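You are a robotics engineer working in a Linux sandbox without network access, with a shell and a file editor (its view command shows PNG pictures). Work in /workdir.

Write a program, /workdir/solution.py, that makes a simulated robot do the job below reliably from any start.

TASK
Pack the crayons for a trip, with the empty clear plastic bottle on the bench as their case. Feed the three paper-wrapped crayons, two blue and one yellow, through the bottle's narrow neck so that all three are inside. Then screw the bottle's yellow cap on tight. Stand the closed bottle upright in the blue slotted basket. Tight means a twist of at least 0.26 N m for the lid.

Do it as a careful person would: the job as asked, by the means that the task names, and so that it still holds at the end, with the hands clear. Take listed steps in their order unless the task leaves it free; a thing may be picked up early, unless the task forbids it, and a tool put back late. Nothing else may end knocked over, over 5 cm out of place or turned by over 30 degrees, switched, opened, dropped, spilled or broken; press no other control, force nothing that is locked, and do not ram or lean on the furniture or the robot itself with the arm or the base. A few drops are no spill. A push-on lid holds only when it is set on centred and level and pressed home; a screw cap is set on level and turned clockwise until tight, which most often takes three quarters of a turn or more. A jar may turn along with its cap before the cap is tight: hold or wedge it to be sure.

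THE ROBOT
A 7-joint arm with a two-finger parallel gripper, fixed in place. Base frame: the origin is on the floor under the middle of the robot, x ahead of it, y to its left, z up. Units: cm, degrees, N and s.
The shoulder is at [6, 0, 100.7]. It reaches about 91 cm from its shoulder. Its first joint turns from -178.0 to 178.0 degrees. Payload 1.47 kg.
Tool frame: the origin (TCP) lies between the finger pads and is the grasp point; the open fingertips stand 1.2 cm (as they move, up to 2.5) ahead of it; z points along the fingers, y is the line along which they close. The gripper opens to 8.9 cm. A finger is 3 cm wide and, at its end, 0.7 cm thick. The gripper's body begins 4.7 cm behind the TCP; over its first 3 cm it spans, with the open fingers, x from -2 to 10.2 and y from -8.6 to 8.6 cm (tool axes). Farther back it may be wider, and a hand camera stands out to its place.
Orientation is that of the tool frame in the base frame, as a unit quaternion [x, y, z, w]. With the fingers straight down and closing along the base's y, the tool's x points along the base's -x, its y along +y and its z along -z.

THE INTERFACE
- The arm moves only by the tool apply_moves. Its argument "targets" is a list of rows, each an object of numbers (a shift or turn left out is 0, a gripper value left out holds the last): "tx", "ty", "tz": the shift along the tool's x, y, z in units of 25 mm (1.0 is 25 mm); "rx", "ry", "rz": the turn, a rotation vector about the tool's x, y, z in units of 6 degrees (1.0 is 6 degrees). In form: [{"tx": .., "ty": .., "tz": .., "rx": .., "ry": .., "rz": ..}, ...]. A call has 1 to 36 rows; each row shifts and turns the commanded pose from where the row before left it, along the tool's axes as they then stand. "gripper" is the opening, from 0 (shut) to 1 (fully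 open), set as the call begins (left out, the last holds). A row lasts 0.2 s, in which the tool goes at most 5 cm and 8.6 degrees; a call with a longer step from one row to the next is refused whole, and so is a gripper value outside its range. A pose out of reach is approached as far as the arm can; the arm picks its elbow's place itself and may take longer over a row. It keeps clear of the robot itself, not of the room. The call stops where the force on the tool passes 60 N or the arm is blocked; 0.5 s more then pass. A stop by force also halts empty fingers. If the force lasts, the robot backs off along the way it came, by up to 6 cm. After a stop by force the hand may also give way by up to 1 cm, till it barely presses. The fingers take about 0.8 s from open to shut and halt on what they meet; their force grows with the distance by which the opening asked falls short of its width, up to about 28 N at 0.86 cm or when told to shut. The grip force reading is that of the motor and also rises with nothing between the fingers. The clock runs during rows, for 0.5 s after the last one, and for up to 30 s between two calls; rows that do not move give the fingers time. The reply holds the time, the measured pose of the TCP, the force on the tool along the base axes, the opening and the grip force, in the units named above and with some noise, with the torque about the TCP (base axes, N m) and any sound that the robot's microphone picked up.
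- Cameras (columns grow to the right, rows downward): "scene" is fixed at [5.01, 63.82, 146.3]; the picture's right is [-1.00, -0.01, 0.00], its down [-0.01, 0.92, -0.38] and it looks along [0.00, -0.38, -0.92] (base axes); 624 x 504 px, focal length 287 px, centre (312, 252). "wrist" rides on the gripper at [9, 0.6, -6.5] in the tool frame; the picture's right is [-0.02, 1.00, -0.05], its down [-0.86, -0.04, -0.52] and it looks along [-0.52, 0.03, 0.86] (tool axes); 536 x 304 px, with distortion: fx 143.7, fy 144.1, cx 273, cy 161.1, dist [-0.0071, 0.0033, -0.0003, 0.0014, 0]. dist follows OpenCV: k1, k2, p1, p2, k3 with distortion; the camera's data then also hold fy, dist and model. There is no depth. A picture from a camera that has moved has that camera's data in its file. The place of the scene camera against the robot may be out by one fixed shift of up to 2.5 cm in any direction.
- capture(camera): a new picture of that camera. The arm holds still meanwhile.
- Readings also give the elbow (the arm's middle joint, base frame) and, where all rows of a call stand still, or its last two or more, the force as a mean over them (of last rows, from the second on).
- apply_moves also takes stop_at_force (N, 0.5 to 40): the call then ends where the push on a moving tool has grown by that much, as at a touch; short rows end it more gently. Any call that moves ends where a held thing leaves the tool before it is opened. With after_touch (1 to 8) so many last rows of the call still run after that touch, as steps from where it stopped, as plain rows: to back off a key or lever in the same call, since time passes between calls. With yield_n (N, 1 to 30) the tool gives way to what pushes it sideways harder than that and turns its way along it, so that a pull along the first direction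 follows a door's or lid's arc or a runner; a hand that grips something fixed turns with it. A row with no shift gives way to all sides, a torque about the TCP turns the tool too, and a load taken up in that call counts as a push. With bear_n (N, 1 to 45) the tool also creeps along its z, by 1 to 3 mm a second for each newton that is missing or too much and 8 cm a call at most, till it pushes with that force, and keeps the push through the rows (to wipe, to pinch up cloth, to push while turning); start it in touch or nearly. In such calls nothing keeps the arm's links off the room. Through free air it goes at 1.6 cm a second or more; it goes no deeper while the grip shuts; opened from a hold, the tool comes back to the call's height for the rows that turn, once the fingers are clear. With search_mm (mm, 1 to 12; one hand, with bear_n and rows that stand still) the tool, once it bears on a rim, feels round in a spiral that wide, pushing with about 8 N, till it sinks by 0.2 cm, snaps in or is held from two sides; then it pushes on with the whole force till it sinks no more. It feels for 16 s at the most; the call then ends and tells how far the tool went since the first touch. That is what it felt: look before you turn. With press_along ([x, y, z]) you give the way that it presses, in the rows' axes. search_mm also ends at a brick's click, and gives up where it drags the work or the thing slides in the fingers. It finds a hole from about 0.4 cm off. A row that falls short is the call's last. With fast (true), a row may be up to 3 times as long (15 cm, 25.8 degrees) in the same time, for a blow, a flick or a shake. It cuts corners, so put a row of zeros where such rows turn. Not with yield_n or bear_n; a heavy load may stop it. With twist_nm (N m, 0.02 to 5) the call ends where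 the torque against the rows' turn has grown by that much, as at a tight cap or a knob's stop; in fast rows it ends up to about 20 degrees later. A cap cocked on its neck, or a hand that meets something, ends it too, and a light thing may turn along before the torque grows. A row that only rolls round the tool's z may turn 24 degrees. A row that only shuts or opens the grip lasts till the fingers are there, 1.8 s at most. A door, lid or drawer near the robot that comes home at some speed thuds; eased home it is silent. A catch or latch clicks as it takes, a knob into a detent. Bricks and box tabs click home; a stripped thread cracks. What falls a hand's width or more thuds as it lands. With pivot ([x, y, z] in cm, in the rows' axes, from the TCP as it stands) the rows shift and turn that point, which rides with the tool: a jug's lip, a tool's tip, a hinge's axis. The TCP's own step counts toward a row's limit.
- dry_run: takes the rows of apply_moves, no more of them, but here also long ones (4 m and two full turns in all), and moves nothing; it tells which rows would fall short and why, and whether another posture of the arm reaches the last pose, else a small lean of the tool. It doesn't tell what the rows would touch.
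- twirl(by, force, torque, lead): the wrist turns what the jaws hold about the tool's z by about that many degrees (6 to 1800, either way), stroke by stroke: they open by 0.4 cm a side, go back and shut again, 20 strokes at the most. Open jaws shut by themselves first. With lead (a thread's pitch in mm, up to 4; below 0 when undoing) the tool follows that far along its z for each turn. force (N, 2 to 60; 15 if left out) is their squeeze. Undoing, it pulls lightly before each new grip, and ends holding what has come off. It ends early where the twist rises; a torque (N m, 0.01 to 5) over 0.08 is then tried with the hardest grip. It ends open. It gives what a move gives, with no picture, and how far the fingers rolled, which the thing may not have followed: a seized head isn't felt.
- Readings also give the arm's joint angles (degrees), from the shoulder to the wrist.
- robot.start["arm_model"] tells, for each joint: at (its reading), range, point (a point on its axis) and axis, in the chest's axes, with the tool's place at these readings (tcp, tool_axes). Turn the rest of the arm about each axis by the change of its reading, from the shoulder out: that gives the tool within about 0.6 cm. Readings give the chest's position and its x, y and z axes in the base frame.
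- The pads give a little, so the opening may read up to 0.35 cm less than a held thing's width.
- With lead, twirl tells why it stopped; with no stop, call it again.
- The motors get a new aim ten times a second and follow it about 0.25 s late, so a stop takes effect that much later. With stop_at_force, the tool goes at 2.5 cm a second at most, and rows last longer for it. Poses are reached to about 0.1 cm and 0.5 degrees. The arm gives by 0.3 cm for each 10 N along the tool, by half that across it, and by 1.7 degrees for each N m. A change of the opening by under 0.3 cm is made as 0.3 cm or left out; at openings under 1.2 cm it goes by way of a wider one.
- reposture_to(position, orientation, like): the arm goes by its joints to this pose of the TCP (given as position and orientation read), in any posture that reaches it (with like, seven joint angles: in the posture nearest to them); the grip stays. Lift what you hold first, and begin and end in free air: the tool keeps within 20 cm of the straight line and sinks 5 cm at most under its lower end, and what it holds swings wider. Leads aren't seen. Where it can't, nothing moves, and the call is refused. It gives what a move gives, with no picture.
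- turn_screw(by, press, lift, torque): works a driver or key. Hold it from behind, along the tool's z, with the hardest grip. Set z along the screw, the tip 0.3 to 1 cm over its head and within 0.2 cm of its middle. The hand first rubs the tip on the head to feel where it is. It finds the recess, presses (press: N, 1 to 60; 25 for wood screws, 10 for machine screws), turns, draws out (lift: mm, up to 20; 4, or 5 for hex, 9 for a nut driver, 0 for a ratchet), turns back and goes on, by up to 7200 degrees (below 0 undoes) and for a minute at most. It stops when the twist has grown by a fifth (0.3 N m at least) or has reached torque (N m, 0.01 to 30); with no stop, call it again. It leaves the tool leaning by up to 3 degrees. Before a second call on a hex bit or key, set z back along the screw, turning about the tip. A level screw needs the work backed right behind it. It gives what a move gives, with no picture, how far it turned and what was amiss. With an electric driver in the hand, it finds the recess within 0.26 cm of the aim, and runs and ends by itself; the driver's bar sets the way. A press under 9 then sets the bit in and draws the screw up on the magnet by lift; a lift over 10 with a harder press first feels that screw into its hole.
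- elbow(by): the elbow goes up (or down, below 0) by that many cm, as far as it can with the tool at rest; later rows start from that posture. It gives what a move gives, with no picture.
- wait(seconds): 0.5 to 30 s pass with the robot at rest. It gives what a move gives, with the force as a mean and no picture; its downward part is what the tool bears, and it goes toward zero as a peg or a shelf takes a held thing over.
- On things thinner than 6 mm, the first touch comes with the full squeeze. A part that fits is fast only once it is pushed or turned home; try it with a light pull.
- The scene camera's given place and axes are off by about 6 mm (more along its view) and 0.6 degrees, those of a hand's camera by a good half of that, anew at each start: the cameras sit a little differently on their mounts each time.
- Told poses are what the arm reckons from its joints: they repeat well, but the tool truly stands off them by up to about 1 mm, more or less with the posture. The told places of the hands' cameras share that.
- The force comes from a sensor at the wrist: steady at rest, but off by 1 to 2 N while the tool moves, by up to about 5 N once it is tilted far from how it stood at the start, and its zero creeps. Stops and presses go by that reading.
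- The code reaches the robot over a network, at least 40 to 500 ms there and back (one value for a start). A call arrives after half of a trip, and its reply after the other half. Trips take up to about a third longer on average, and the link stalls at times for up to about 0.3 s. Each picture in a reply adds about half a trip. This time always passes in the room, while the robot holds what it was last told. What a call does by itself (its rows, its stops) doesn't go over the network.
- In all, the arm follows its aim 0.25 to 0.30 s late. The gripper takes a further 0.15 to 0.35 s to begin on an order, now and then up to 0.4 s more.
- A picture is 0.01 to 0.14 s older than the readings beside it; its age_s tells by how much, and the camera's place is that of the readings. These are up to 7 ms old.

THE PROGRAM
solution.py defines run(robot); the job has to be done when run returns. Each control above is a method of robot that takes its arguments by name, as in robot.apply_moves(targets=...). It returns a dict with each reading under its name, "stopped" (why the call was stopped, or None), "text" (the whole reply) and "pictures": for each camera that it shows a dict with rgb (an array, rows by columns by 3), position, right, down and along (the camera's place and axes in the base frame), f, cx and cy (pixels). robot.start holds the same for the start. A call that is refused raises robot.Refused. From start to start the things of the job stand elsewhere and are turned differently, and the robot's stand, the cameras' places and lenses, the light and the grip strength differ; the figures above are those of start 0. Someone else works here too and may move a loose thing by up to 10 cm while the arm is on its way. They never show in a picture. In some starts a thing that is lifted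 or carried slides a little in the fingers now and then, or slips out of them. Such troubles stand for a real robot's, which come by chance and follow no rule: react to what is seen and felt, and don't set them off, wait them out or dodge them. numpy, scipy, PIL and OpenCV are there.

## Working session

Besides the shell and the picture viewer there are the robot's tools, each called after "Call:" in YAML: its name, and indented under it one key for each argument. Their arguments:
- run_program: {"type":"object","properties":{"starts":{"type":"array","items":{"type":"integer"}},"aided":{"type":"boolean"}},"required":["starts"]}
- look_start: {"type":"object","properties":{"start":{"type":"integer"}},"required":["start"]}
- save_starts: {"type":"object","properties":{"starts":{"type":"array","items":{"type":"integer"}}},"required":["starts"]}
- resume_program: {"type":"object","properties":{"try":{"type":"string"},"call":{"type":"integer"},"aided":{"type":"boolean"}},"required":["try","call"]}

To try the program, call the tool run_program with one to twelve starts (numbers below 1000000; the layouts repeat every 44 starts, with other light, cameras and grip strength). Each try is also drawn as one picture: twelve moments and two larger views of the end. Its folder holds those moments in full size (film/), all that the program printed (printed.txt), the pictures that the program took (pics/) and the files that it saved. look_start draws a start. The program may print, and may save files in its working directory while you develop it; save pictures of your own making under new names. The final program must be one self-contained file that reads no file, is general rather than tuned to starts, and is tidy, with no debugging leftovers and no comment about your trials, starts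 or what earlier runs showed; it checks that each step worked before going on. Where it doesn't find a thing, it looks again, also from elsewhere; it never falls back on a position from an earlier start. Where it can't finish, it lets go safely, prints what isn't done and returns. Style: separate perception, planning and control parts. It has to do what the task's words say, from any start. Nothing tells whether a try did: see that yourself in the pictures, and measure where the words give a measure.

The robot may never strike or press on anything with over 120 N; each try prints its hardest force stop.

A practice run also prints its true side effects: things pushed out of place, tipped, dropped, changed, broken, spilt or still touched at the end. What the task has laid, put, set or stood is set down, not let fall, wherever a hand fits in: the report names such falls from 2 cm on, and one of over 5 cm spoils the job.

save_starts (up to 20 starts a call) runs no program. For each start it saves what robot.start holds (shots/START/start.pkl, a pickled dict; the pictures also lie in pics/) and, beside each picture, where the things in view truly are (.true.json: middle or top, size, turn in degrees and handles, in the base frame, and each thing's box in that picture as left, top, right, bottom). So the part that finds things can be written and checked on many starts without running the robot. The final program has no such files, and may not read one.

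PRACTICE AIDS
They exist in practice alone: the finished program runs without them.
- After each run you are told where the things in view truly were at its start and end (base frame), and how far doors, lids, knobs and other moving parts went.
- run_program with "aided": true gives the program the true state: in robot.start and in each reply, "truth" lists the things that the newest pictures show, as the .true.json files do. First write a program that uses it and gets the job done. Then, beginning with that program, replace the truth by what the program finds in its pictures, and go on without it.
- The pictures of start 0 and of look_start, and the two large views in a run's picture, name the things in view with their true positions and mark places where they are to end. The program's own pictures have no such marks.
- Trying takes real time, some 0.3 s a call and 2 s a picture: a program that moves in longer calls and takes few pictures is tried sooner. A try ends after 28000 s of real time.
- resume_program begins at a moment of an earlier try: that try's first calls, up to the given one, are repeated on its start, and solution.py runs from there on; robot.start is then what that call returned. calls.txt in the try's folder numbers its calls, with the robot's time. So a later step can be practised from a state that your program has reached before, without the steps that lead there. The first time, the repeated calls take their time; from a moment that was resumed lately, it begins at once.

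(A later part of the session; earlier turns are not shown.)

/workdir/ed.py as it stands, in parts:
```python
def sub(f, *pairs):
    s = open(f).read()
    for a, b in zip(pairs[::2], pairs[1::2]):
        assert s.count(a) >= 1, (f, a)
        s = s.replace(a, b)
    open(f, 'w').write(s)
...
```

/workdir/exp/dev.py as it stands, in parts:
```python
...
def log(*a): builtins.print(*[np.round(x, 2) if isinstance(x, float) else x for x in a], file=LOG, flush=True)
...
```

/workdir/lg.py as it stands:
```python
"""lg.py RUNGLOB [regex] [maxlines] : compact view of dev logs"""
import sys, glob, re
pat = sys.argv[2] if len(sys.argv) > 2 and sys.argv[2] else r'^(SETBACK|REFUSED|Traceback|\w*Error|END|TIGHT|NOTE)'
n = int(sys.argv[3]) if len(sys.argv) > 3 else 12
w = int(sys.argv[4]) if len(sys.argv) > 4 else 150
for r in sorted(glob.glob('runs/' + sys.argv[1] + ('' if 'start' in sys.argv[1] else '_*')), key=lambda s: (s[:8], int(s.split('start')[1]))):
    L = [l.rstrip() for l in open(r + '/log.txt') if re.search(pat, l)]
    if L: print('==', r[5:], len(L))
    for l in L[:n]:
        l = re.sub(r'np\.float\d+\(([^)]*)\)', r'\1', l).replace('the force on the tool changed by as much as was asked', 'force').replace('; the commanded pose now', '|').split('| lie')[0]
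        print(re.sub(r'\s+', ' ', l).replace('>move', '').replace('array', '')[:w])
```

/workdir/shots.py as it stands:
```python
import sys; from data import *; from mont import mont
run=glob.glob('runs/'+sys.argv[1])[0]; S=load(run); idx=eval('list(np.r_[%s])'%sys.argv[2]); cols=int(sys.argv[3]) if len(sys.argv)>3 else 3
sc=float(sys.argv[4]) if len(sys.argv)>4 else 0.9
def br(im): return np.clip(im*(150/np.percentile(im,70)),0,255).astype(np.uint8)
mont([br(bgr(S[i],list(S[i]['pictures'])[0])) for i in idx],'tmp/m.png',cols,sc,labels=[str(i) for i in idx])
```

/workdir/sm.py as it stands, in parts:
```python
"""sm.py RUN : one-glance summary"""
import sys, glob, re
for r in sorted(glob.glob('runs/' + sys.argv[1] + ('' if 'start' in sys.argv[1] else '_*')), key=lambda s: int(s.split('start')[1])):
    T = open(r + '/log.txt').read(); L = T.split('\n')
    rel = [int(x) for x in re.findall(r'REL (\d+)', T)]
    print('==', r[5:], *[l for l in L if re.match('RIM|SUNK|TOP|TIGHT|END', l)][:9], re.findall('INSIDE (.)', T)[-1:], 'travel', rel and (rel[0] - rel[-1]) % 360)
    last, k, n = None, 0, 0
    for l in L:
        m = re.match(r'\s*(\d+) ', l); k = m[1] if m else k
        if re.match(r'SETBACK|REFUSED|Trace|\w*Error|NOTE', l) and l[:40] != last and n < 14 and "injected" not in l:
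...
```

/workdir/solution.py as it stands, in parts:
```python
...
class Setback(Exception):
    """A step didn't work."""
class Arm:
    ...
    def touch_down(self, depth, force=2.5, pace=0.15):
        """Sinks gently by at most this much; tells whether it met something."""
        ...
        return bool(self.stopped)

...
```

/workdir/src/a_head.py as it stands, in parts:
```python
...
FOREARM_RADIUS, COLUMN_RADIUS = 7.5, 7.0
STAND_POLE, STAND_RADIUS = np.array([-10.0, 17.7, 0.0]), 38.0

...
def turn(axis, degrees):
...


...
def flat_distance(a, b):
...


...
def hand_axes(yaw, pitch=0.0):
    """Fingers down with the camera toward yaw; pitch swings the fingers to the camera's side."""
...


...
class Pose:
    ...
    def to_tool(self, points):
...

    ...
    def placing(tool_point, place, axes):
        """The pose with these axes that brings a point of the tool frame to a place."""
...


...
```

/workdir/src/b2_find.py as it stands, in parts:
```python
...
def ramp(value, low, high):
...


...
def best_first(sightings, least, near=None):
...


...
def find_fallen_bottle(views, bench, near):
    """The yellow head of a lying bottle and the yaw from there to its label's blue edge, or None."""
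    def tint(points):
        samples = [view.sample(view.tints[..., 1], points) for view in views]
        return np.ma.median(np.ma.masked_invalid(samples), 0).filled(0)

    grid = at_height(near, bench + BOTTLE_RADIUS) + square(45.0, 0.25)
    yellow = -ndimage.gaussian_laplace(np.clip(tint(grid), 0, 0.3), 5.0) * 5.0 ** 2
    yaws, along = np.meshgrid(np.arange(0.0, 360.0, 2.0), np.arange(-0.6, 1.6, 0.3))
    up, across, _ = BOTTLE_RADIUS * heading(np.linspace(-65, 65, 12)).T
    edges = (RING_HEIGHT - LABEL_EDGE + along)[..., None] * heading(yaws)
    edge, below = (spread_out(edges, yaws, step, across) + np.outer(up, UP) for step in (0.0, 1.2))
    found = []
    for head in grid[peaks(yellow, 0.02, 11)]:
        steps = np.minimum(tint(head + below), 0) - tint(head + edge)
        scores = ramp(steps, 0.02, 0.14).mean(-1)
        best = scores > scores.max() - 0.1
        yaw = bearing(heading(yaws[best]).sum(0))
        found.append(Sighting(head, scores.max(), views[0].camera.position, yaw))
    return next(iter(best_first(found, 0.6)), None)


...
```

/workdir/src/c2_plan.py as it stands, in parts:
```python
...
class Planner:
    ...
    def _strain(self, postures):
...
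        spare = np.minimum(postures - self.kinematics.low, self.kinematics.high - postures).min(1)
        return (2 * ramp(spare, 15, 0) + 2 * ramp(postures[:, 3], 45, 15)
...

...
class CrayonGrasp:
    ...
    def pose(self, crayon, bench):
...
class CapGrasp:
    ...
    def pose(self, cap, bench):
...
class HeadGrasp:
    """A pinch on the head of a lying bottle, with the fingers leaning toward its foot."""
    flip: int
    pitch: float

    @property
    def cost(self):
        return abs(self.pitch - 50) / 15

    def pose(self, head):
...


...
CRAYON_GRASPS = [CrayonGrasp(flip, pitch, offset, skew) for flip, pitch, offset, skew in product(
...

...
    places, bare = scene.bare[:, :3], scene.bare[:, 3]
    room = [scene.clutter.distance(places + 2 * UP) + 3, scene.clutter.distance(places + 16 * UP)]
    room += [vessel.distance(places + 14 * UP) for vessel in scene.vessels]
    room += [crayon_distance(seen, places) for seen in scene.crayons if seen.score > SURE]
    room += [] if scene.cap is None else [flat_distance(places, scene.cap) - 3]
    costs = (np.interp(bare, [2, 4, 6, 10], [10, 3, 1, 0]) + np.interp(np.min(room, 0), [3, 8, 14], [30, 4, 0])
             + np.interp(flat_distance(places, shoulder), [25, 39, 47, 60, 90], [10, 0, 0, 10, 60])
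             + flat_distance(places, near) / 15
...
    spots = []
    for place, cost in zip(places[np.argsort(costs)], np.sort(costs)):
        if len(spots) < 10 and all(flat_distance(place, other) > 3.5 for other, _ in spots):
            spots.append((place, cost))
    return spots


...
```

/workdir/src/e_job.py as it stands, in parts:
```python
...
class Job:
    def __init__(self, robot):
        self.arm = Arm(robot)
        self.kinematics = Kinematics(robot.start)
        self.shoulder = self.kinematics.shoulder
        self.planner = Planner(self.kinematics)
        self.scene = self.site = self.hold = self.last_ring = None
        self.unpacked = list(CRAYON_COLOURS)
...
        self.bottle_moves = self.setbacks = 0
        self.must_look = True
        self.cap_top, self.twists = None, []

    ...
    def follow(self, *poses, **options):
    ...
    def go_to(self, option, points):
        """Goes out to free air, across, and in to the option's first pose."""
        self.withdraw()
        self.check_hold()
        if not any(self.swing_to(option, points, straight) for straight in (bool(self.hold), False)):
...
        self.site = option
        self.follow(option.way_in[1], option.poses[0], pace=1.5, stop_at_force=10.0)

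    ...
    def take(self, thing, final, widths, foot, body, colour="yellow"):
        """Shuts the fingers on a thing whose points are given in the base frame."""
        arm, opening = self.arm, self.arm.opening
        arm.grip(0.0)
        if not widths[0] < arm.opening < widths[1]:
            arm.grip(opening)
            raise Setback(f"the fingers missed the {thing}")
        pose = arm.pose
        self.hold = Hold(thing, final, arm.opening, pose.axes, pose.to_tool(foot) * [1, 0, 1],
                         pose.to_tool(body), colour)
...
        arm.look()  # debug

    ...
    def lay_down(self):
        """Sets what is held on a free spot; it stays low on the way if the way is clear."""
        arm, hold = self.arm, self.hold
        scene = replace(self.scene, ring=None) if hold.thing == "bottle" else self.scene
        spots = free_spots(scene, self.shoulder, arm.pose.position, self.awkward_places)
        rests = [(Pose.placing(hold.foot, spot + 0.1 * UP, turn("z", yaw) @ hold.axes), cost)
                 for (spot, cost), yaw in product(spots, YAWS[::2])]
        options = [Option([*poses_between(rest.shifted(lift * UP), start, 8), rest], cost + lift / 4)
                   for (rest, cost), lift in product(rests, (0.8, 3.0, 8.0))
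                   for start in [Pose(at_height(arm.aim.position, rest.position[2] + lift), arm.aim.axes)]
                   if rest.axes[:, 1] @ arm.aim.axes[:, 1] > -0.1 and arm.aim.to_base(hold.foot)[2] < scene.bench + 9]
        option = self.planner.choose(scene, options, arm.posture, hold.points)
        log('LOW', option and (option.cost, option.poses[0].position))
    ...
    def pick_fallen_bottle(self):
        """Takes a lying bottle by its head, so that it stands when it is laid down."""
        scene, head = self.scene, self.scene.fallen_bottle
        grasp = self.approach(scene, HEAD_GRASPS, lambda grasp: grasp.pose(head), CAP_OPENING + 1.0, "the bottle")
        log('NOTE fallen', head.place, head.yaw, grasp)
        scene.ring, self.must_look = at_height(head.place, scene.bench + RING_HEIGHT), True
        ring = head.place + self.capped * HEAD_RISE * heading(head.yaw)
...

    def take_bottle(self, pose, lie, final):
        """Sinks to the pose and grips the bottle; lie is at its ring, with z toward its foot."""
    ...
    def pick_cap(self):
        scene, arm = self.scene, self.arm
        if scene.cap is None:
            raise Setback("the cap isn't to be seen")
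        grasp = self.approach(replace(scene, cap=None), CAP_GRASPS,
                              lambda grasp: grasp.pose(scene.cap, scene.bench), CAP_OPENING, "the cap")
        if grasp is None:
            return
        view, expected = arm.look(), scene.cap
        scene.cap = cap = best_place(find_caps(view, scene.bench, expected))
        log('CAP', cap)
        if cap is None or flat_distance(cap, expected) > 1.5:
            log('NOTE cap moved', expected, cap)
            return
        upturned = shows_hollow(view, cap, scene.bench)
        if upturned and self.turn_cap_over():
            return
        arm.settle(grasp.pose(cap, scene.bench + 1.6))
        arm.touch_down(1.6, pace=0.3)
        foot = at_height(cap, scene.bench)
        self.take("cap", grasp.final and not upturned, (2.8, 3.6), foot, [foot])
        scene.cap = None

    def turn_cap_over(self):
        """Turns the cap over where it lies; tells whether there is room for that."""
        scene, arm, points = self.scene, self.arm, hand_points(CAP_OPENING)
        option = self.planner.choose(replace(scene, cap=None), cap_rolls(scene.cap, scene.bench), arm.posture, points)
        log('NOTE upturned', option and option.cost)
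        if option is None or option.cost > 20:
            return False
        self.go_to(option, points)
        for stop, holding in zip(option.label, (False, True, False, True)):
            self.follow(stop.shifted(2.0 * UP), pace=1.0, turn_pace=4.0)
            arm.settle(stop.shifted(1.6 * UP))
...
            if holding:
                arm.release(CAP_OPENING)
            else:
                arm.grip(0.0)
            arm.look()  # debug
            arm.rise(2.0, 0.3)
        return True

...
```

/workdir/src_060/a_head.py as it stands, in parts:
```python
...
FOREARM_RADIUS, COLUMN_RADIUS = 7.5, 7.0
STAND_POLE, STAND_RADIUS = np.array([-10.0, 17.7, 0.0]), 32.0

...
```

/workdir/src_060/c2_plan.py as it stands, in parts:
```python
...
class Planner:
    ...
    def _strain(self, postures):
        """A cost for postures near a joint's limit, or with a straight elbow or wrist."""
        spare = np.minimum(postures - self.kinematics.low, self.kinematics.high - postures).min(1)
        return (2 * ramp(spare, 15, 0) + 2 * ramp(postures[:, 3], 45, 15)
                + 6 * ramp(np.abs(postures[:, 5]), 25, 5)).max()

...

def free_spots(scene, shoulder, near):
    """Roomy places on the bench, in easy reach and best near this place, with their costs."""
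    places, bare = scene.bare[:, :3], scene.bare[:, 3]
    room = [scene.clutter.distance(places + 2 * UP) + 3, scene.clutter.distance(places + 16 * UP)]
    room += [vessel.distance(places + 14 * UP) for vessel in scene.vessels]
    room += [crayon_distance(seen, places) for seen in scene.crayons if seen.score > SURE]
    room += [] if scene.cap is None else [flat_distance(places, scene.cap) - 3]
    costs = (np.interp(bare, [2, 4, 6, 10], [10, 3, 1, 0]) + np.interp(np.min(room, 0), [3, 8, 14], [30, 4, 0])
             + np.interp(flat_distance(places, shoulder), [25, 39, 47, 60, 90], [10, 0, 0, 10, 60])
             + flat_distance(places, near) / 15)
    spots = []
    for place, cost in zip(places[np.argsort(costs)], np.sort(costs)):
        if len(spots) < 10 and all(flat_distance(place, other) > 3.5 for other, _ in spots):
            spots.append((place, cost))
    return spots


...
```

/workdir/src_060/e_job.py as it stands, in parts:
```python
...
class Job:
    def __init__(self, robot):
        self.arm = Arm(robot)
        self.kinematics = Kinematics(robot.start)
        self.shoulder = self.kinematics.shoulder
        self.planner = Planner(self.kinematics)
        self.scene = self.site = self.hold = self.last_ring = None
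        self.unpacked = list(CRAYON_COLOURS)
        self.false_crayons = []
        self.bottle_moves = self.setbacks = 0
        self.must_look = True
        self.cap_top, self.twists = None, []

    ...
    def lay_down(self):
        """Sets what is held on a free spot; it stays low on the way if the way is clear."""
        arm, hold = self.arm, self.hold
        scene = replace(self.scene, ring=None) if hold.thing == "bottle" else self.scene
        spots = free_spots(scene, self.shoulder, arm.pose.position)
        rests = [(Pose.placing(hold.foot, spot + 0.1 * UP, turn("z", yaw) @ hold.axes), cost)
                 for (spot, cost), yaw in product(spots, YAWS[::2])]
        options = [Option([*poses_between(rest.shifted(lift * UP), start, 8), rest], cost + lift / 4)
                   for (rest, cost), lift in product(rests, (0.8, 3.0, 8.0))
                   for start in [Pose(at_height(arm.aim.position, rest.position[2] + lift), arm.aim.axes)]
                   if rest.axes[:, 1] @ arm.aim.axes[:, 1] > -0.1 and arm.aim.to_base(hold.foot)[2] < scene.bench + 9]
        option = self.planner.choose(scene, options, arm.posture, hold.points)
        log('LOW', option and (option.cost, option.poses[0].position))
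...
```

```bash
cd /workdir && python3 - <<'E'
from ed import *
sub('src/a_head.py','0.0]), 32.0','0.0]), 38.0')
sub('src/b2_find.py','best_first(found, 0.75)), None)','best_first(found, 0.6)), None)')
sub('src/c2_plan.py',
'''        """A cost for postures near a joint's limit, or with a straight elbow or wrist."""''',
'''        """A cost for a joint near its limit, a straight elbow, or a wrist that isn't bent down."""''',
'''+ 6 * ramp(np.abs(postures[:, 5]), 25, 5)).max()''','''+ np.interp(postures[:, 5], [-25, -5, 5, 25], [4, 6, 6, 0])).max()''',
'''    """A pinch on the head of a lying bottle, with the fingers leaning toward its foot."""
    pitch: float
''','''    """A pinch on the head of a lying bottle, with the fingers leaning toward its foot."""
    flip: int
    pitch: float
''',
'''        return Pose.placing([0, 0, 1.2], head.place, hand_axes(head.yaw, self.pitch))
''','''        axes = hand_axes(head.yaw, self.pitch) @ turn("z", 180 * self.flip)
        return Pose.placing([0, 0, 1.2], head.place, axes)
''',
'HEAD_GRASPS = [HeadGrasp(pitch) for pitch in (0.0, 15.0, 30.0, 45.0, 60.0)]',
'HEAD_GRASPS = [HeadGrasp(*choice) for choice in product((0, 1), (0.0, 15.0, 30.0, 45.0, 60.0))]',
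'''def free_spots(scene, shoulder, near):
    """Roomy places on the bench, in easy reach and best near this place, with their costs."""
''','''def free_spots(scene, shoulder, near, awkward):
    """Roomy places in easy reach and their costs; best near this place but not the awkward ones."""
''',
'''             + flat_distance(places, near) / 15)
''','''             + flat_distance(places, near) / 15
             + sum(4 * ramp(flat_distance(places, place), 10, 4) for place in awkward))
''')
sub('src/e_job.py',
'''        self.false_crayons = []
''','''        self.false_crayons, self.awkward_places = [], []
''',
'free_spots(scene, self.shoulder, arm.pose.position)','free_spots(scene, self.shoulder, arm.pose.position, self.awkward_places)',
'''                         pose.to_tool(body), colour)
''','''                         pose.to_tool(body), colour)
        if not final:
            self.awkward_places.append(foot)
''',
'''            raise Setback("the arm found no way across")
''','''            log('NOTE straight across')
            self.follow(option.way_in[0], stop_at_force=10.0)
''',
'''        self.take_bottle(grasp.pose(head), Pose(ring, hand_axes(head.yaw, 90.0)), False)
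        self.hold.axes = self.hold.axes @ turn("y", -90.0)
''','''        lie = Pose(ring, hand_axes(head.yaw, 90.0))
        self.take_bottle(grasp.pose(head), lie, False)
        self.hold.axes = hand_axes(head.yaw) @ lie.axes.T @ self.hold.axes
''',
'''            arm.touch_down(1.6, pace=0.3)
            if holding:''','''            arm.touch_down(1.8, pace=0.3)
            if holding:''')
E
python3 build.py exp/dev.py && python3 -c "import ast;ast.parse(open('solution.py').read())"
```

```text
(no output)
```

Call:
run_program:
  starts: [1049,1050,1051,1052,1053,1054,1055,1043,1041,1034]
  aided: true

```text
start 1049: the program ran to its end; ended at 554 s after 350 calls; force stops 0; side effects: none; picture: runs/069_start1049/film.png
truly, at the start (base frame, cm): crayon middle [10.3, 67.7, 75.4], turned -8.0 degrees; bottle top [36.4, 31.7, 75.4], turned 51.0 degrees; crayon middle [22.3, 38.7, 75.4], turned -66.0 degrees; crayon middle [36.7, 76.1, 75.4], turned 133.0 degrees; water bottle middle [36.4, 31.7, 85.7], turned 51.0 degrees; blue waste basket top [54.1, 42.3, 75.4], turned 44.0 degrees
truly, at the end (base frame, cm): crayon middle [54.2, 42.2, 79.7], turned -95.0 degrees; crayon middle [53.4, 42.3, 79.9], turned -95.0 degrees; crayon middle [54.3, 41.3, 79.8], turned -19.0 degrees; water bottle middle [54.5, 42.3, 86.1], turned -129.0 degrees; blue waste basket top [54.1, 42.3, 75.4], turned 44.0 degrees; lid middle [54.5, 42.3, 96.4], turned -112.0 degrees; waste basket middle [54.1, 42.3, 85.6], turned 44.0 degrees; paper ball middle [71.2, 35.9, 77.0], turned 67.0 degrees; orange peel middle [69.2, 42.5, 75.7], turned -138.0 degrees; paper ball middle [40.9, 57.7, 77.2], turned 12.0 degrees; orange peel middle [52.3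, 62.3, 75.7], turned 31.0 degrees
truly, parts that move: spray bottle trigger turns from 0 (shut) to 20 (open) degrees: -0 at the start, -0 to -0 on the way, -0 at the end
Done; the cap took a twist of at least 0.38 N m.

start 1050: the program ran to its end; ended at 599 s after 323 calls; force stops 0; side effects: none; picture: runs/069_start1050/film.png
truly, at the start (base frame, cm): crayon middle [13.4, 40.5, 76.9], turned 51.0 degrees; bottle top [27.1, 24.0, 76.9], turned -121.0 degrees; crayon middle [3.5, 53.1, 76.9], turned 157.0 degrees; crayon middle [31.8, 43.2, 76.9], turned 92.0 degrees; water bottle middle [27.1, 24.0, 87.2], turned -121.0 degrees; blue waste basket top [52.5, 31.1, 76.9], turned 25.0 degrees; waste basket middle [52.5, 31.1, 87.0], turned 25.0 degrees; lid middle [35.4, 29.3, 77.2], turned 72.0 degrees; paper ball middle [41.1, 50.4, 78.6], turned 0.0 degrees
truly, at the end (base frame, cm): crayon middle [52.7, 31.4, 81.1], turned 29.0 degrees; bottle top [52.6, 31.4, 77.3], turned 29.0 degrees; crayon middle [52.2, 32.3, 81.3], turned 36.0 degrees; crayon middle [52.9, 30.6, 81.4], turned 14.0 degrees; water bottle middle [52.6, 31.4, 87.6], turned 29.0 degrees; blue waste basket top [52.5, 31.1, 76.9], turned 25.0 degrees; lid middle [52.6, 31.4, 97.9], turned 111.0 degrees; waste basket middle [52.5, 31.1, 87.0], turned 25.0 degrees
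Done; the cap took a twist of at least 0.38 N m.

start 1051: the program ran to its end; ended at 401 s after 247 calls; force stops 0; side effects: none; picture: runs/069_start1051/film.png
truly, at the start (base frame, cm): crayon middle [16.3, 37.2, 75.5], turned -29.0 degrees; bottle top [28.5, 45.1, 75.5], turned -73.0 degrees; crayon middle [6.1, 49.0, 75.5], turned -40.0 degrees; water bottle middle [28.5, 45.1, 85.7], turned -73.0 degrees; blue waste basket top [52.4, 30.0, 75.4], turned 30.0 degrees; waste basket middle [52.4, 30.0, 85.6], turned 30.0 degrees
truly, at the end (base frame, cm): bottle top [52.4, 29.9, 75.9], turned -140.0 degrees; crayon middle [53.0, 29.7, 79.9], turned -92.0 degrees; water bottle middle [52.4, 29.9, 86.1], turned -140.0 degrees; blue waste basket top [52.4, 30.0, 75.4], turned 30.0 degrees; lid middle [52.4, 29.9, 96.5], turned 80.0 degrees; waste basket middle [52.4, 30.0, 85.6], turned 30.0 degrees
Done; the cap took a twist of at least 0.46 N m.

start 1052: the program ran to its end; ended at 881 s after 533 calls; force stops 1, the hardest at 62 N; side effects: none; picture: runs/069_start1052/film.png
truly, at the start (base frame, cm): crayon middle [40.3, 24.3, 75.5], turned -129.0 degrees; bottle top [50.1, 32.4, 75.5], turned 66.0 degrees; crayon middle [38.8, 51.8, 75.5], turned 75.0 degrees; crayon middle [44.8, 14.1, 75.5], turned 166.0 degrees; water bottle middle [50.1, 32.4, 85.8], turned 66.0 degrees
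truly, at the end (base frame, cm): crayon middle [61.7, -13.7, 80.0], turned 74.0 degrees; bottle top [60.9, -13.6, 75.9], turned -177.0 degrees; crayon middle [60.9, -13.1, 80.1], turned -86.0 degrees; crayon middle [60.5, -14.0, 79.8], turned 153.0 degrees; water bottle middle [60.9, -13.6, 86.2], turned -177.0 degrees; blue waste basket top [60.7, -13.1, 75.5], turned -15.0 degrees; lid middle [60.9, -13.6, 96.5], turned 160.0 degrees; waste basket middle [60.7, -13.1, 85.6], turned -15.0 degrees
Done; the cap took a twist of at least 0.38 N m.

start 1053: the program ran to its end; ended at 530 s after 333 calls; force stops 0; side effects: none; picture: runs/069_start1053/film.png
truly, at the start (base frame, cm): crayon middle [42.2, 42.9, 77.0], turned 52.0 degrees; crayon middle [3.6, 63.1, 77.0], turned -137.0 degrees; crayon middle [13.2, 59.2, 77.0], turned 52.0 degrees; water bottle middle [13.0, 44.2, 87.2], turned 56.0 degrees; waste basket middle [59.1, 34.7, 87.1], turned 35.0 degrees; lid middle [42.9, 32.6, 77.2], turned 93.0 degrees; paper ball middle [49.1, 47.8, 78.7], turned -25.0 degrees; orange peel middle [54.0, 53.0, 77.3], turned 91.0 degrees
truly, at the end (base frame, cm): crayon middle [59.3, 33.7, 81.8], turned 73.0 degrees; bottle top [59.3, 34.9, 77.4], turned 160.0 degrees; crayon middle [58.3, 34.5, 81.8], turned 53.0 degrees; water bottle middle [59.3, 34.9, 87.6], turned 160.0 degrees; blue waste basket top [59.1, 34.7, 77.0], turned 35.0 degrees; lid middle [59.3, 34.9, 98.0], turned 97.0 degrees; waste basket middle [59.1, 34.7, 87.1], turned 35.0 degrees; paper ball middle [49.1, 47.8, 78.7], turned -25.0 degrees; paper ball middle [74.2, 27.7, 78.7], turned 17.0 degrees; paper ball middle [66.6, 51.5, 79.0], turned 9.0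 degrees; orange peel middle [54.0, 53.0, 77.3], turned 91.0 degrees
Done; the cap took a twist of at least 0.38 N m.

start 1054: the program ran to its end; ended at 452 s after 274 calls; force stops 0; side effects: none; picture: runs/069_start1054/film.png
truly, at the start (base frame, cm): bottle top [30.6, 51.1, 76.0], turned -48.0 degrees; crayon middle [35.2, 35.2, 76.0], turned -24.0 degrees; crayon middle [8.2, 56.2, 76.0], turned -50.0 degrees; water bottle middle [30.6, 51.1, 86.2], turned -48.0 degrees; waste basket middle [55.0, 43.4, 86.1], turned 29.0 degrees; lid middle [37.7, 45.9, 76.2], turned 0.0 degrees
truly, at the end (base frame, cm): crayon middle [55.8, 43.2, 80.5], turned -68.0 degrees; bottle top [55.3, 43.4, 76.4], turned 102.0 degrees; crayon middle [55.5, 44.7, 80.8], turned -116.0 degrees; crayon middle [54.9, 43.4, 80.3], turned -88.0 degrees; water bottle middle [55.3, 43.4, 86.6], turned 102.0 degrees; lid middle [55.3, 43.4, 97.0], turned 58.0 degrees; waste basket middle [55.0, 43.4, 86.1], turned 29.0 degrees; paper ball middle [65.2, 32.0, 77.4], turned 11.0 degrees; paper ball middle [42.9, 58.0, 77.9], turned 4.0 degrees; orange peel middle [70.9, 43.8, 76.2], turned 154.0 degrees; orange peel middle [50.6, 68.9, 76.3], turned 100.0 degrees; kitchen roll middle [86.1, 59.9, 86.4], turned 71.0 degrees
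Done; the cap took a twist of at least 0.38 N m.

start 1055: the program ran to its end; ended at 408 s after 261 calls; force stops 0; side effects: none; picture: runs/069_start1055/film.png
truly, at the start (base frame, cm): crayon middle [11.2, 44.8, 75.7], turned 125.0 degrees; crayon middle [14.7, 63.0, 75.7], turned 129.0 degrees; crayon middle [8.7, 60.8, 75.7], turned 2.0 degrees; water bottle middle [14.7, 35.1, 86.0], turned 115.0 degrees; waste basket middle [53.4, 33.8, 85.8], turned 56.0 degrees; lid middle [35.5, 31.5, 76.0], turned 62.0 degrees
truly, at the end (base frame, cm): crayon middle [54.0, 34.3, 80.2], turned 127.0 degrees; bottle top [53.6, 33.8, 76.1], turned -152.0 degrees; crayon middle [52.7, 33.0, 80.2], turned -55.0 degrees; crayon middle [52.9, 33.9, 80.3], turned -69.0 degrees; water bottle middle [53.6, 33.8, 86.4], turned -152.0 degrees; blue waste basket top [53.4, 33.8, 75.7], turned 56.0 degrees; lid middle [53.6, 33.8, 96.7], turned -29.0 degrees; waste basket middle [53.4, 33.8, 85.8], turned 56.0 degrees
Done; the cap took a twist of at least 0.32 N m.

start 1043: the program ran to its end; ended at 488 s after 307 calls; force stops 0; side effects: none; picture: runs/069_start1043/film.png
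truly, at the start (base frame, cm): crayon middle [32.2, 42.8, 75.8], turned 53.0 degrees; bottle top [22.9, 36.4, 75.8], turned 139.0 degrees; crayon middle [5.2, 57.6, 75.8], turned -13.0 degrees; crayon middle [14.0, 61.4, 75.8], turned -39.0 degrees; water bottle middle [22.9, 36.4, 86.0], turned 139.0 degrees
truly, at the end (base frame, cm): crayon middle [58.4, 33.1, 80.2], turned -41.0 degrees; crayon middle [58.4, 32.1, 80.5], turned 63.0 degrees; water bottle middle [58.2, 33.1, 86.4], turned 49.0 degrees; lid middle [58.2, 33.1, 96.8], turned 164.0 degrees; waste basket middle [58.1, 32.9, 85.9], turned 54.0 degrees
Done; the cap took a twist of at least 0.46 N m.

start 1041: the program ran to its end; ended at 463 s after 276 calls; force stops 0; side effects: none; picture: runs/069_start1041/film.png
truly, at the start (base frame, cm): crayon middle [15.9, 69.8, 76.3], turned 74.0 degrees; bottle top [36.7, 28.0, 76.3], turned 178.0 degrees; crayon middle [22.3, 41.2, 76.3], turned 117.0 degrees; water bottle middle [36.7, 28.0, 86.5], turned 178.0 degrees; waste basket middle [59.3, 31.6, 86.4], turned 52.0 degrees
truly, at the end (base frame, cm): crayon middle [60.1, 31.3, 80.7], turned -111.0 degrees; water bottle middle [59.5, 31.7, 86.9], turned -9.0 degrees; lid middle [59.5, 31.7, 97.3], turned -133.0 degrees; waste basket middle [59.3, 31.7, 86.4], turned 52.0 degrees; paper ball middle [54.0, 48.3, 78.1], turned 20.0 degrees
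Done; the cap took a twist of at least 0.38 N m.

start 1034: the program ran to its end; ended at 624 s after 388 calls; force stops 0; side effects: none; picture: runs/069_start1034/film.png
truly, at the start (base frame, cm): crayon middle [24.3, 60.6, 76.6], turned 81.0 degrees; bottle top [15.5, 65.5, 76.6], turned 151.0 degrees; water bottle middle [15.5, 65.5, 86.8], turned 151.0 degrees; waste basket middle [56.3, 43.1, 86.7], turned 46.0 degrees; lid middle [42.0, 37.3, 76.8], turned 13.0 degrees; paper ball middle [41.9, 55.1, 78.4], turned -17.0 degrees
truly, at the end (base frame, cm): crayon middle [57.5, 42.7, 81.4], turned 158.0 degrees; bottle top [56.3, 43.3, 77.0], turned 66.0 degrees; crayon middle [55.9, 42.8, 80.9], turned 143.0 degrees; crayon middle [54.8, 43.3, 81.3], turned -94.0 degrees; water bottle middle [56.3, 43.3, 87.2], turned 66.0 degrees; lid middle [56.3, 43.3, 97.6], turned 134.0 degrees; waste basket middle [56.3, 43.1, 86.7], turned 46.0 degrees; paper ball middle [71.1, 37.0, 78.2], turned 39.0 degrees; paper ball middle [41.9, 55.1, 78.4], turned -17.0 degrees; orange peel middle [71.7, 45.8, 76.7], turned 148.0 degrees; orange peel middle [51.7, 69.4, 76.8], turned 99.0 degrees; kitchen roll middle [84.2, 62.8, 86.8], turned 53.0 degrees; paper ball middle [71.4, 68.5, 78.7], turned 63.0 degrees; paper cup middle [63.8, 75.6, 82.2], turned 27.0 degrees
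Done; the cap took a twist of at least 0.46 N m.
```

```bash
cd /workdir && rm -rf src_069 && cp -r src src_069 && python3 sm.py 069 | cut -c1-420; python3 lg.py 069_start1052 'SCENE|PLAN|SETBACK|NOTE|LOW|CAP|END|INSIDE|TIGHT|force' 50 170
```

```text
== 069_start1034 RIM -0.34 SUNK 0.68 TOP -0.06 TIGHT 0.46 END [] True 0.46 True 2 ['3'] travel 269
   51 SETBACK the crayon slipped | None
   103 SETBACK the arm was stopped on its way | the held thing left the tool
== 069_start1041 RIM -0.02 SUNK 0.66 TOP -0.05 TIGHT 0.38 END [] True 0.38 True 0 ['3'] travel 270
== 069_start1043 RIM 0.02 SUNK 1.04 TOP -0.02 TIGHT 0.46 END [] True 0.46 True 1 ['3'] travel 269
   53 SETBACK the crayon slipped | None
   136 NOTE rim hit 0.0
== 069_start1049 RIM 0.0 SUNK 0.65 TOP -0.08 TIGHT 0.38 END [] True 0.38 True 1 ['3'] travel 270
   49 SETBACK the fingers missed the crayon | None
   138 NOTE cramped a crayon 26.27 26.27
== 069_start1050 RIM 0.01 SUNK 0.64 TOP -0.08 TIGHT 0.38 END [] True 0.38 True 1 ['3'] travel 270
   89 SETBACK a crayon isn't where it was | None
== 069_start1051 RIM -0.01 SUNK 0.64 TOP -0.05 TIGHT 0.46 END [] True 0.46 True 0 ['3'] travel 269
== 069_start1052 RIM -0.01 SUNK 0.67 TOP -0.02 TIGHT 0.38 END [] True 0.38 True 3 ['3'] travel 270
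   72 SETBACK the crayon slipped | None
   227 SETBACK the arm was stopped on its way | the held thing left the tool
   272 NOTE upturned 0.96
   311 NOTE cap moved [38.83  0.9  75.58] None
   311 SETBACK the cap isn't to be seen | None
   356 NOTE upturned 0.99
   394 NOTE cap moved [37.82 -2.58 75.58] [37.59 -0.96 75.58]
== 069_start1053 RIM 0.02 SUNK 0.68 TOP -0.07 TIGHT 0.38 END [] True 0.38 True 1 ['3'] travel 271
   106 SETBACK a crayon isn't where it was | None
== 069_start1054 RIM 0.01 SUNK 0.65 TOP -0.06 TIGHT 0.38 END [] True 0.38 True 0 ['3'] travel 270
== 069_start1055 RIM -0.16 SUNK 0.61 TOP -0.07 TIGHT 0.32 END [] True 0.32 True 0 ['3'] travel 271
== 069_start1052 59
SCENE 75.29 [ 60.75 -13.23] ring [50.19 32.52 95.25] cap [46.92 -0.6 75.76] [(38.9, 51.9, 75, 'y', 0.91), (40.4, 24.3, 231, 'b', 0.86), (45.0, 14.0, 167, 'b', 0.86), (28.
PLAN a crayon CrayonGrasp(flip=0, pitch=55.0, offset=2.0, skew=0) 2.42
 45 69.0 pick_crayon>touch_down [37.86 48.72 77.75] F [-0.5 -0.4 0.5] Mz -0.07 op 2.97 stopped in row 10: force
PLAN the bottle 0.38
INSIDE 1
PLAN a crayon CrayonGrasp(flip=1, pitch=45.0, offset=2.0, skew=20) 3.74
 67 111.6 pick_crayon>touch_down [38.86 22.13 77.92] F [-0.3 -0.3 0.6] Mz -0.06 op 2.99 stopped in row 9: force
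PLAN the bottle 0.31
SETBACK the crayon slipped | None
SCENE 75.09 [ 60.8 -13.29] ring [50.18 32.46 95.05] cap [46.94 -0.64 75.72] [(39.8, 24.5, 252, 'b', 0.87), (45.0, 13.9, 166, 'b', 0.84), (19.5, 1.9, 124, 'b', 0.58), (77.
PLAN a crayon CrayonGrasp(flip=1, pitch=45.0, offset=2.0, skew=0) 1.27
119 186.0 pick_crayon>touch_down [38.81 22. 77.94] F [-0.1 -0.7 0.7] Mz -0.02 op 2.97 stopped in row 8: force
PLAN the bottle 0.31
INSIDE 2
PLAN a crayon CrayonGrasp(flip=0, pitch=35.0, offset=2.0, skew=0) 1.2
141 227.7 pick_crayon>touch_down [46.97 13.58 78.01] F [-0.8 0.1 1. ] Mz -0.01 op 2.99 stopped in row 9: force
PLAN the bottle 0.07
INSIDE 3
SCENE 75.1 [ 60.8 -13.26] ring [50.18 32.44 95.06] cap [46.93 -0.64 75.74] [(32.2, 7.4, 92, 'y', 0.6), (22.8, 13.0, 111, 'y', 0.57), (30.0, 104.9, 54, 'y', 0.55), (17.5, 
PLAN the bottle CapGrasp(yaw=36.28875259386681, pitch=0.0) 0.11
LOW (1.1888696088473754, ([49.29, 18.38, 97.65]))
207 317.8 lower_to_bench>touch_down [49.37 18.31 96.74] F [-0.4 0. 1.2] Mz -0.01 op 2.69 stopped in row 5: force
PLAN the cap CapGrasp(yaw=15.0, pitch=0.0) 0.83
CAP [46.8 -0.46 75.58]
PLAN the neck 0.34
SETBACK the arm was stopped on its way | the held thing left the tool; the commanded pose is now the measured one
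SCENE 75.1 [ 60.8 -13.3] ring [49.44 18.19 95.06] cap [38.99 0.74 75.77] [(84.7, 44.1, 23, 'y', 0.55), (33.0, 48.7, 268, 'b', 0.55), (29.8, 107.4, 229, 'y', 0.54), (32.8,
PLAN the cap CapGrasp(yaw=30.0, pitch=0.0) 0.15
CAP [38.83 0.9 75.58]
NOTE upturned 0.96
279 442.7 turn_cap_over>touch_down [38.82 -0.49 77.58] F [-1.3 -0.8 0.9] Mz -0.14 op 4.65 stopped in row 6: force
286 455.4 turn_cap_over>touch_down [38.87 2.95 77.97] F [-0.6 -0.8 0.5] Mz 0.06 op 0.0 stopped in row 6: force
301 483.5 turn_cap_over>touch_down [38.83 2.1 78.05] F [-0.9 -0.4 0.7] Mz 0.05 op 2.88 stopped in row 6: force
PLAN the cap CapGrasp(yaw=15.0, pitch=0.0) 0.1
CAP None
NOTE cap moved [38.83 0.9 75.58] None
SETBACK the cap isn't to be seen | None
SCENE 75.1 [ 60.78 -13.29] ring [49.41 18.18 95.06] cap [38.4 -2.89 75.58] [(73.2, 27.5, 360, 'y', 0.6), (22.5, -0.1, 303, 'b', 0.57), (16.5, 112.8, 175, 'b', 0.55), (15.
PLAN the cap CapGrasp(yaw=45.0, pitch=0.0) 0.15
CAP [37.82 -2.58 75.58]
NOTE upturned 0.99
370 605.4 turn_cap_over>touch_down [37.81 -0.53 78.02] F [-0.5 -0.6 0.7] Mz 0.04 op 3.13 stopped in row 6: force
385 631.9 turn_cap_over>touch_down [37.71 -1.41 79.29] F [-0.7 -0.7 0.5] Mz 0.04 op 0.0 stopped in row 3: force
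PLAN the cap CapGrasp(yaw=75.0, pitch=0.0) 0.15
CAP [37.59 -0.96 75.58]
NOTE cap moved [37.82 -2.58 75.58] [37.59 -0.96 75.58]
PLAN the cap CapGrasp(yaw=75.0, pitch=0.0) 0.13
CAP [37.58 -0.94 75.58]
PLAN the neck 0.18
415 692.5 set_cap_on>touch_down [48.85 18.13 99.03] F [-0.5 -0.1 1.1] Mz -0.01 op 3.15 stopped in row 9: force
```

```bash
cd /workdir && python3 lg.py 069_start1052 'turn_cap_over.*(grip|shot|rise|touch)|left the' 70 150 | cut -c1-150 | grep -v release
```

```text
== 069_start1052 32
 70 114.8 go_to>withdraw [38.81 22.17 81.9 ] F [-0.2 0.1 0.1] Mz -0.06 op 0.0 stopped in row 4: the held thing left the tool; the commanded pose is no
227 357.4 go_to><genexpr>>swing_to>swing [ 42.51 4.96 107.7 ] F [-0.4 2.5 -0.9] Mz -0.02 op 0.0 q[ 8 -21 -1 119 0 81 -54] heard: thud | stopped: the h
SETBACK the arm was stopped on its way | the held thing left the tool; the commanded pose is now the measured one
279 442.7 turn_cap_over>touch_down [38.82 -0.49 77.58] F [-1.3 -0.8 0.9] Mz -0.14 op 4.65 stopped in row 6: force
280 444.2 pick_cap>turn_cap_over>grip [38.85 -0.52 77.65] F [-1.2 -0.7 4.1] Mz -0.12 op 3.13
282 446.5 turn_cap_over>rise [38.79 -0.42 79.55] F [-1.1 -0.6 0.2] Mz -0.16 op 3.13
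285 453.2 turn_cap_over>settle [38.81 2.97 79.65] F [-0.8 -0.7 0.1] Mz 0.05 op 0.0 stopped in row 1: the held thing left the tool; the commanded pose 
286 455.4 turn_cap_over>touch_down [38.87 2.95 77.97] F [-0.6 -0.8 0.5] Mz 0.06 op 0.0 stopped in row 6: force
290 461.4 turn_cap_over>rise [38.79 2.96 79.97] F [-0.8 -0.8 0. ] Mz 0.05 op 4.55
294 470.3 turn_cap_over>touch_down [38.74 -1.22 77.58] F [-1. -0.3 1.8] Mz -0.13 op 4.55
295 471.8 pick_cap>turn_cap_over>grip [38.75 -1.27 77.66] F [-1.5 -0.4 4.4] Mz -0.13 op 2.88
297 474.2 turn_cap_over>rise [38.75 -1.22 79.54] F [-1.1 -0.6 0.1] Mz -0.17 op 2.88
301 483.5 turn_cap_over>touch_down [38.83 2.1 78.05] F [-0.9 -0.4 0.7] Mz 0.05 op 2.88 stopped in row 6: force
305 488.7 turn_cap_over>rise [38.86 2.09 80.04] F [-1. -0.8 0.2] Mz 0.06 op 4.65
363 592.3 turn_cap_over>touch_down [37.85 -3.97 77.6 ] F [-1. -0.7 0.2] Mz -0.15 op 4.6
364 593.8 pick_cap>turn_cap_over>grip [37.78 -3.95 77.65] F [-0.6 -0.7 1.6] Mz -0.15 op 3.13
366 596.1 turn_cap_over>rise [37.81 -3.98 79.62] F [-0.8 -0.8 0.2] Mz -0.12 op 3.13
370 605.4 turn_cap_over>touch_down [37.81 -0.53 78.02] F [-0.5 -0.6 0.7] Mz 0.04 op 3.13 stopped in row 6: force
374 610.3 turn_cap_over>rise [37.83 -0.47 80.05] F [-0.6 -0.7 0.5] Mz 0.03 op 4.65
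378 619.2 turn_cap_over>touch_down [37.81 -4.69 77.59] F [-1.1 -0.7 0.5] Mz -0.15 op 4.65
379 621.2 pick_cap>turn_cap_over>grip [37.78 -4.68 77.6 ] F [-1.1 -0.6 0.4] Mz -0.16 op 0.0
381 623.5 turn_cap_over>rise [37.79 -4.65 79.57] F [-0.9 -0.4 0.2] Mz -0.13 op 0.0
385 631.9 turn_cap_over>touch_down [37.71 -1.41 79.29] F [-0.7 -0.7 0.5] Mz 0.04 op 0.0 stopped in row 3: force
389 637.7 turn_cap_over>rise [37.7 -1.41 81.26] F [-0.8 -0.5 0.5] Mz 0.05 op 4.65
```

```bash
cd /workdir && ids=$(grep -E "shot .*(turn_cap_over|pick_cap>look)" runs/069_start1052/log.txt | awk '$1>265 && $1<396 {printf "%s,", $3}'); echo $ids; python3 shots.py 069_start1052 ${ids%,} 4 0.8
```

```text
100,101,102,103,104,105,126,127,128,129,130,131,
```

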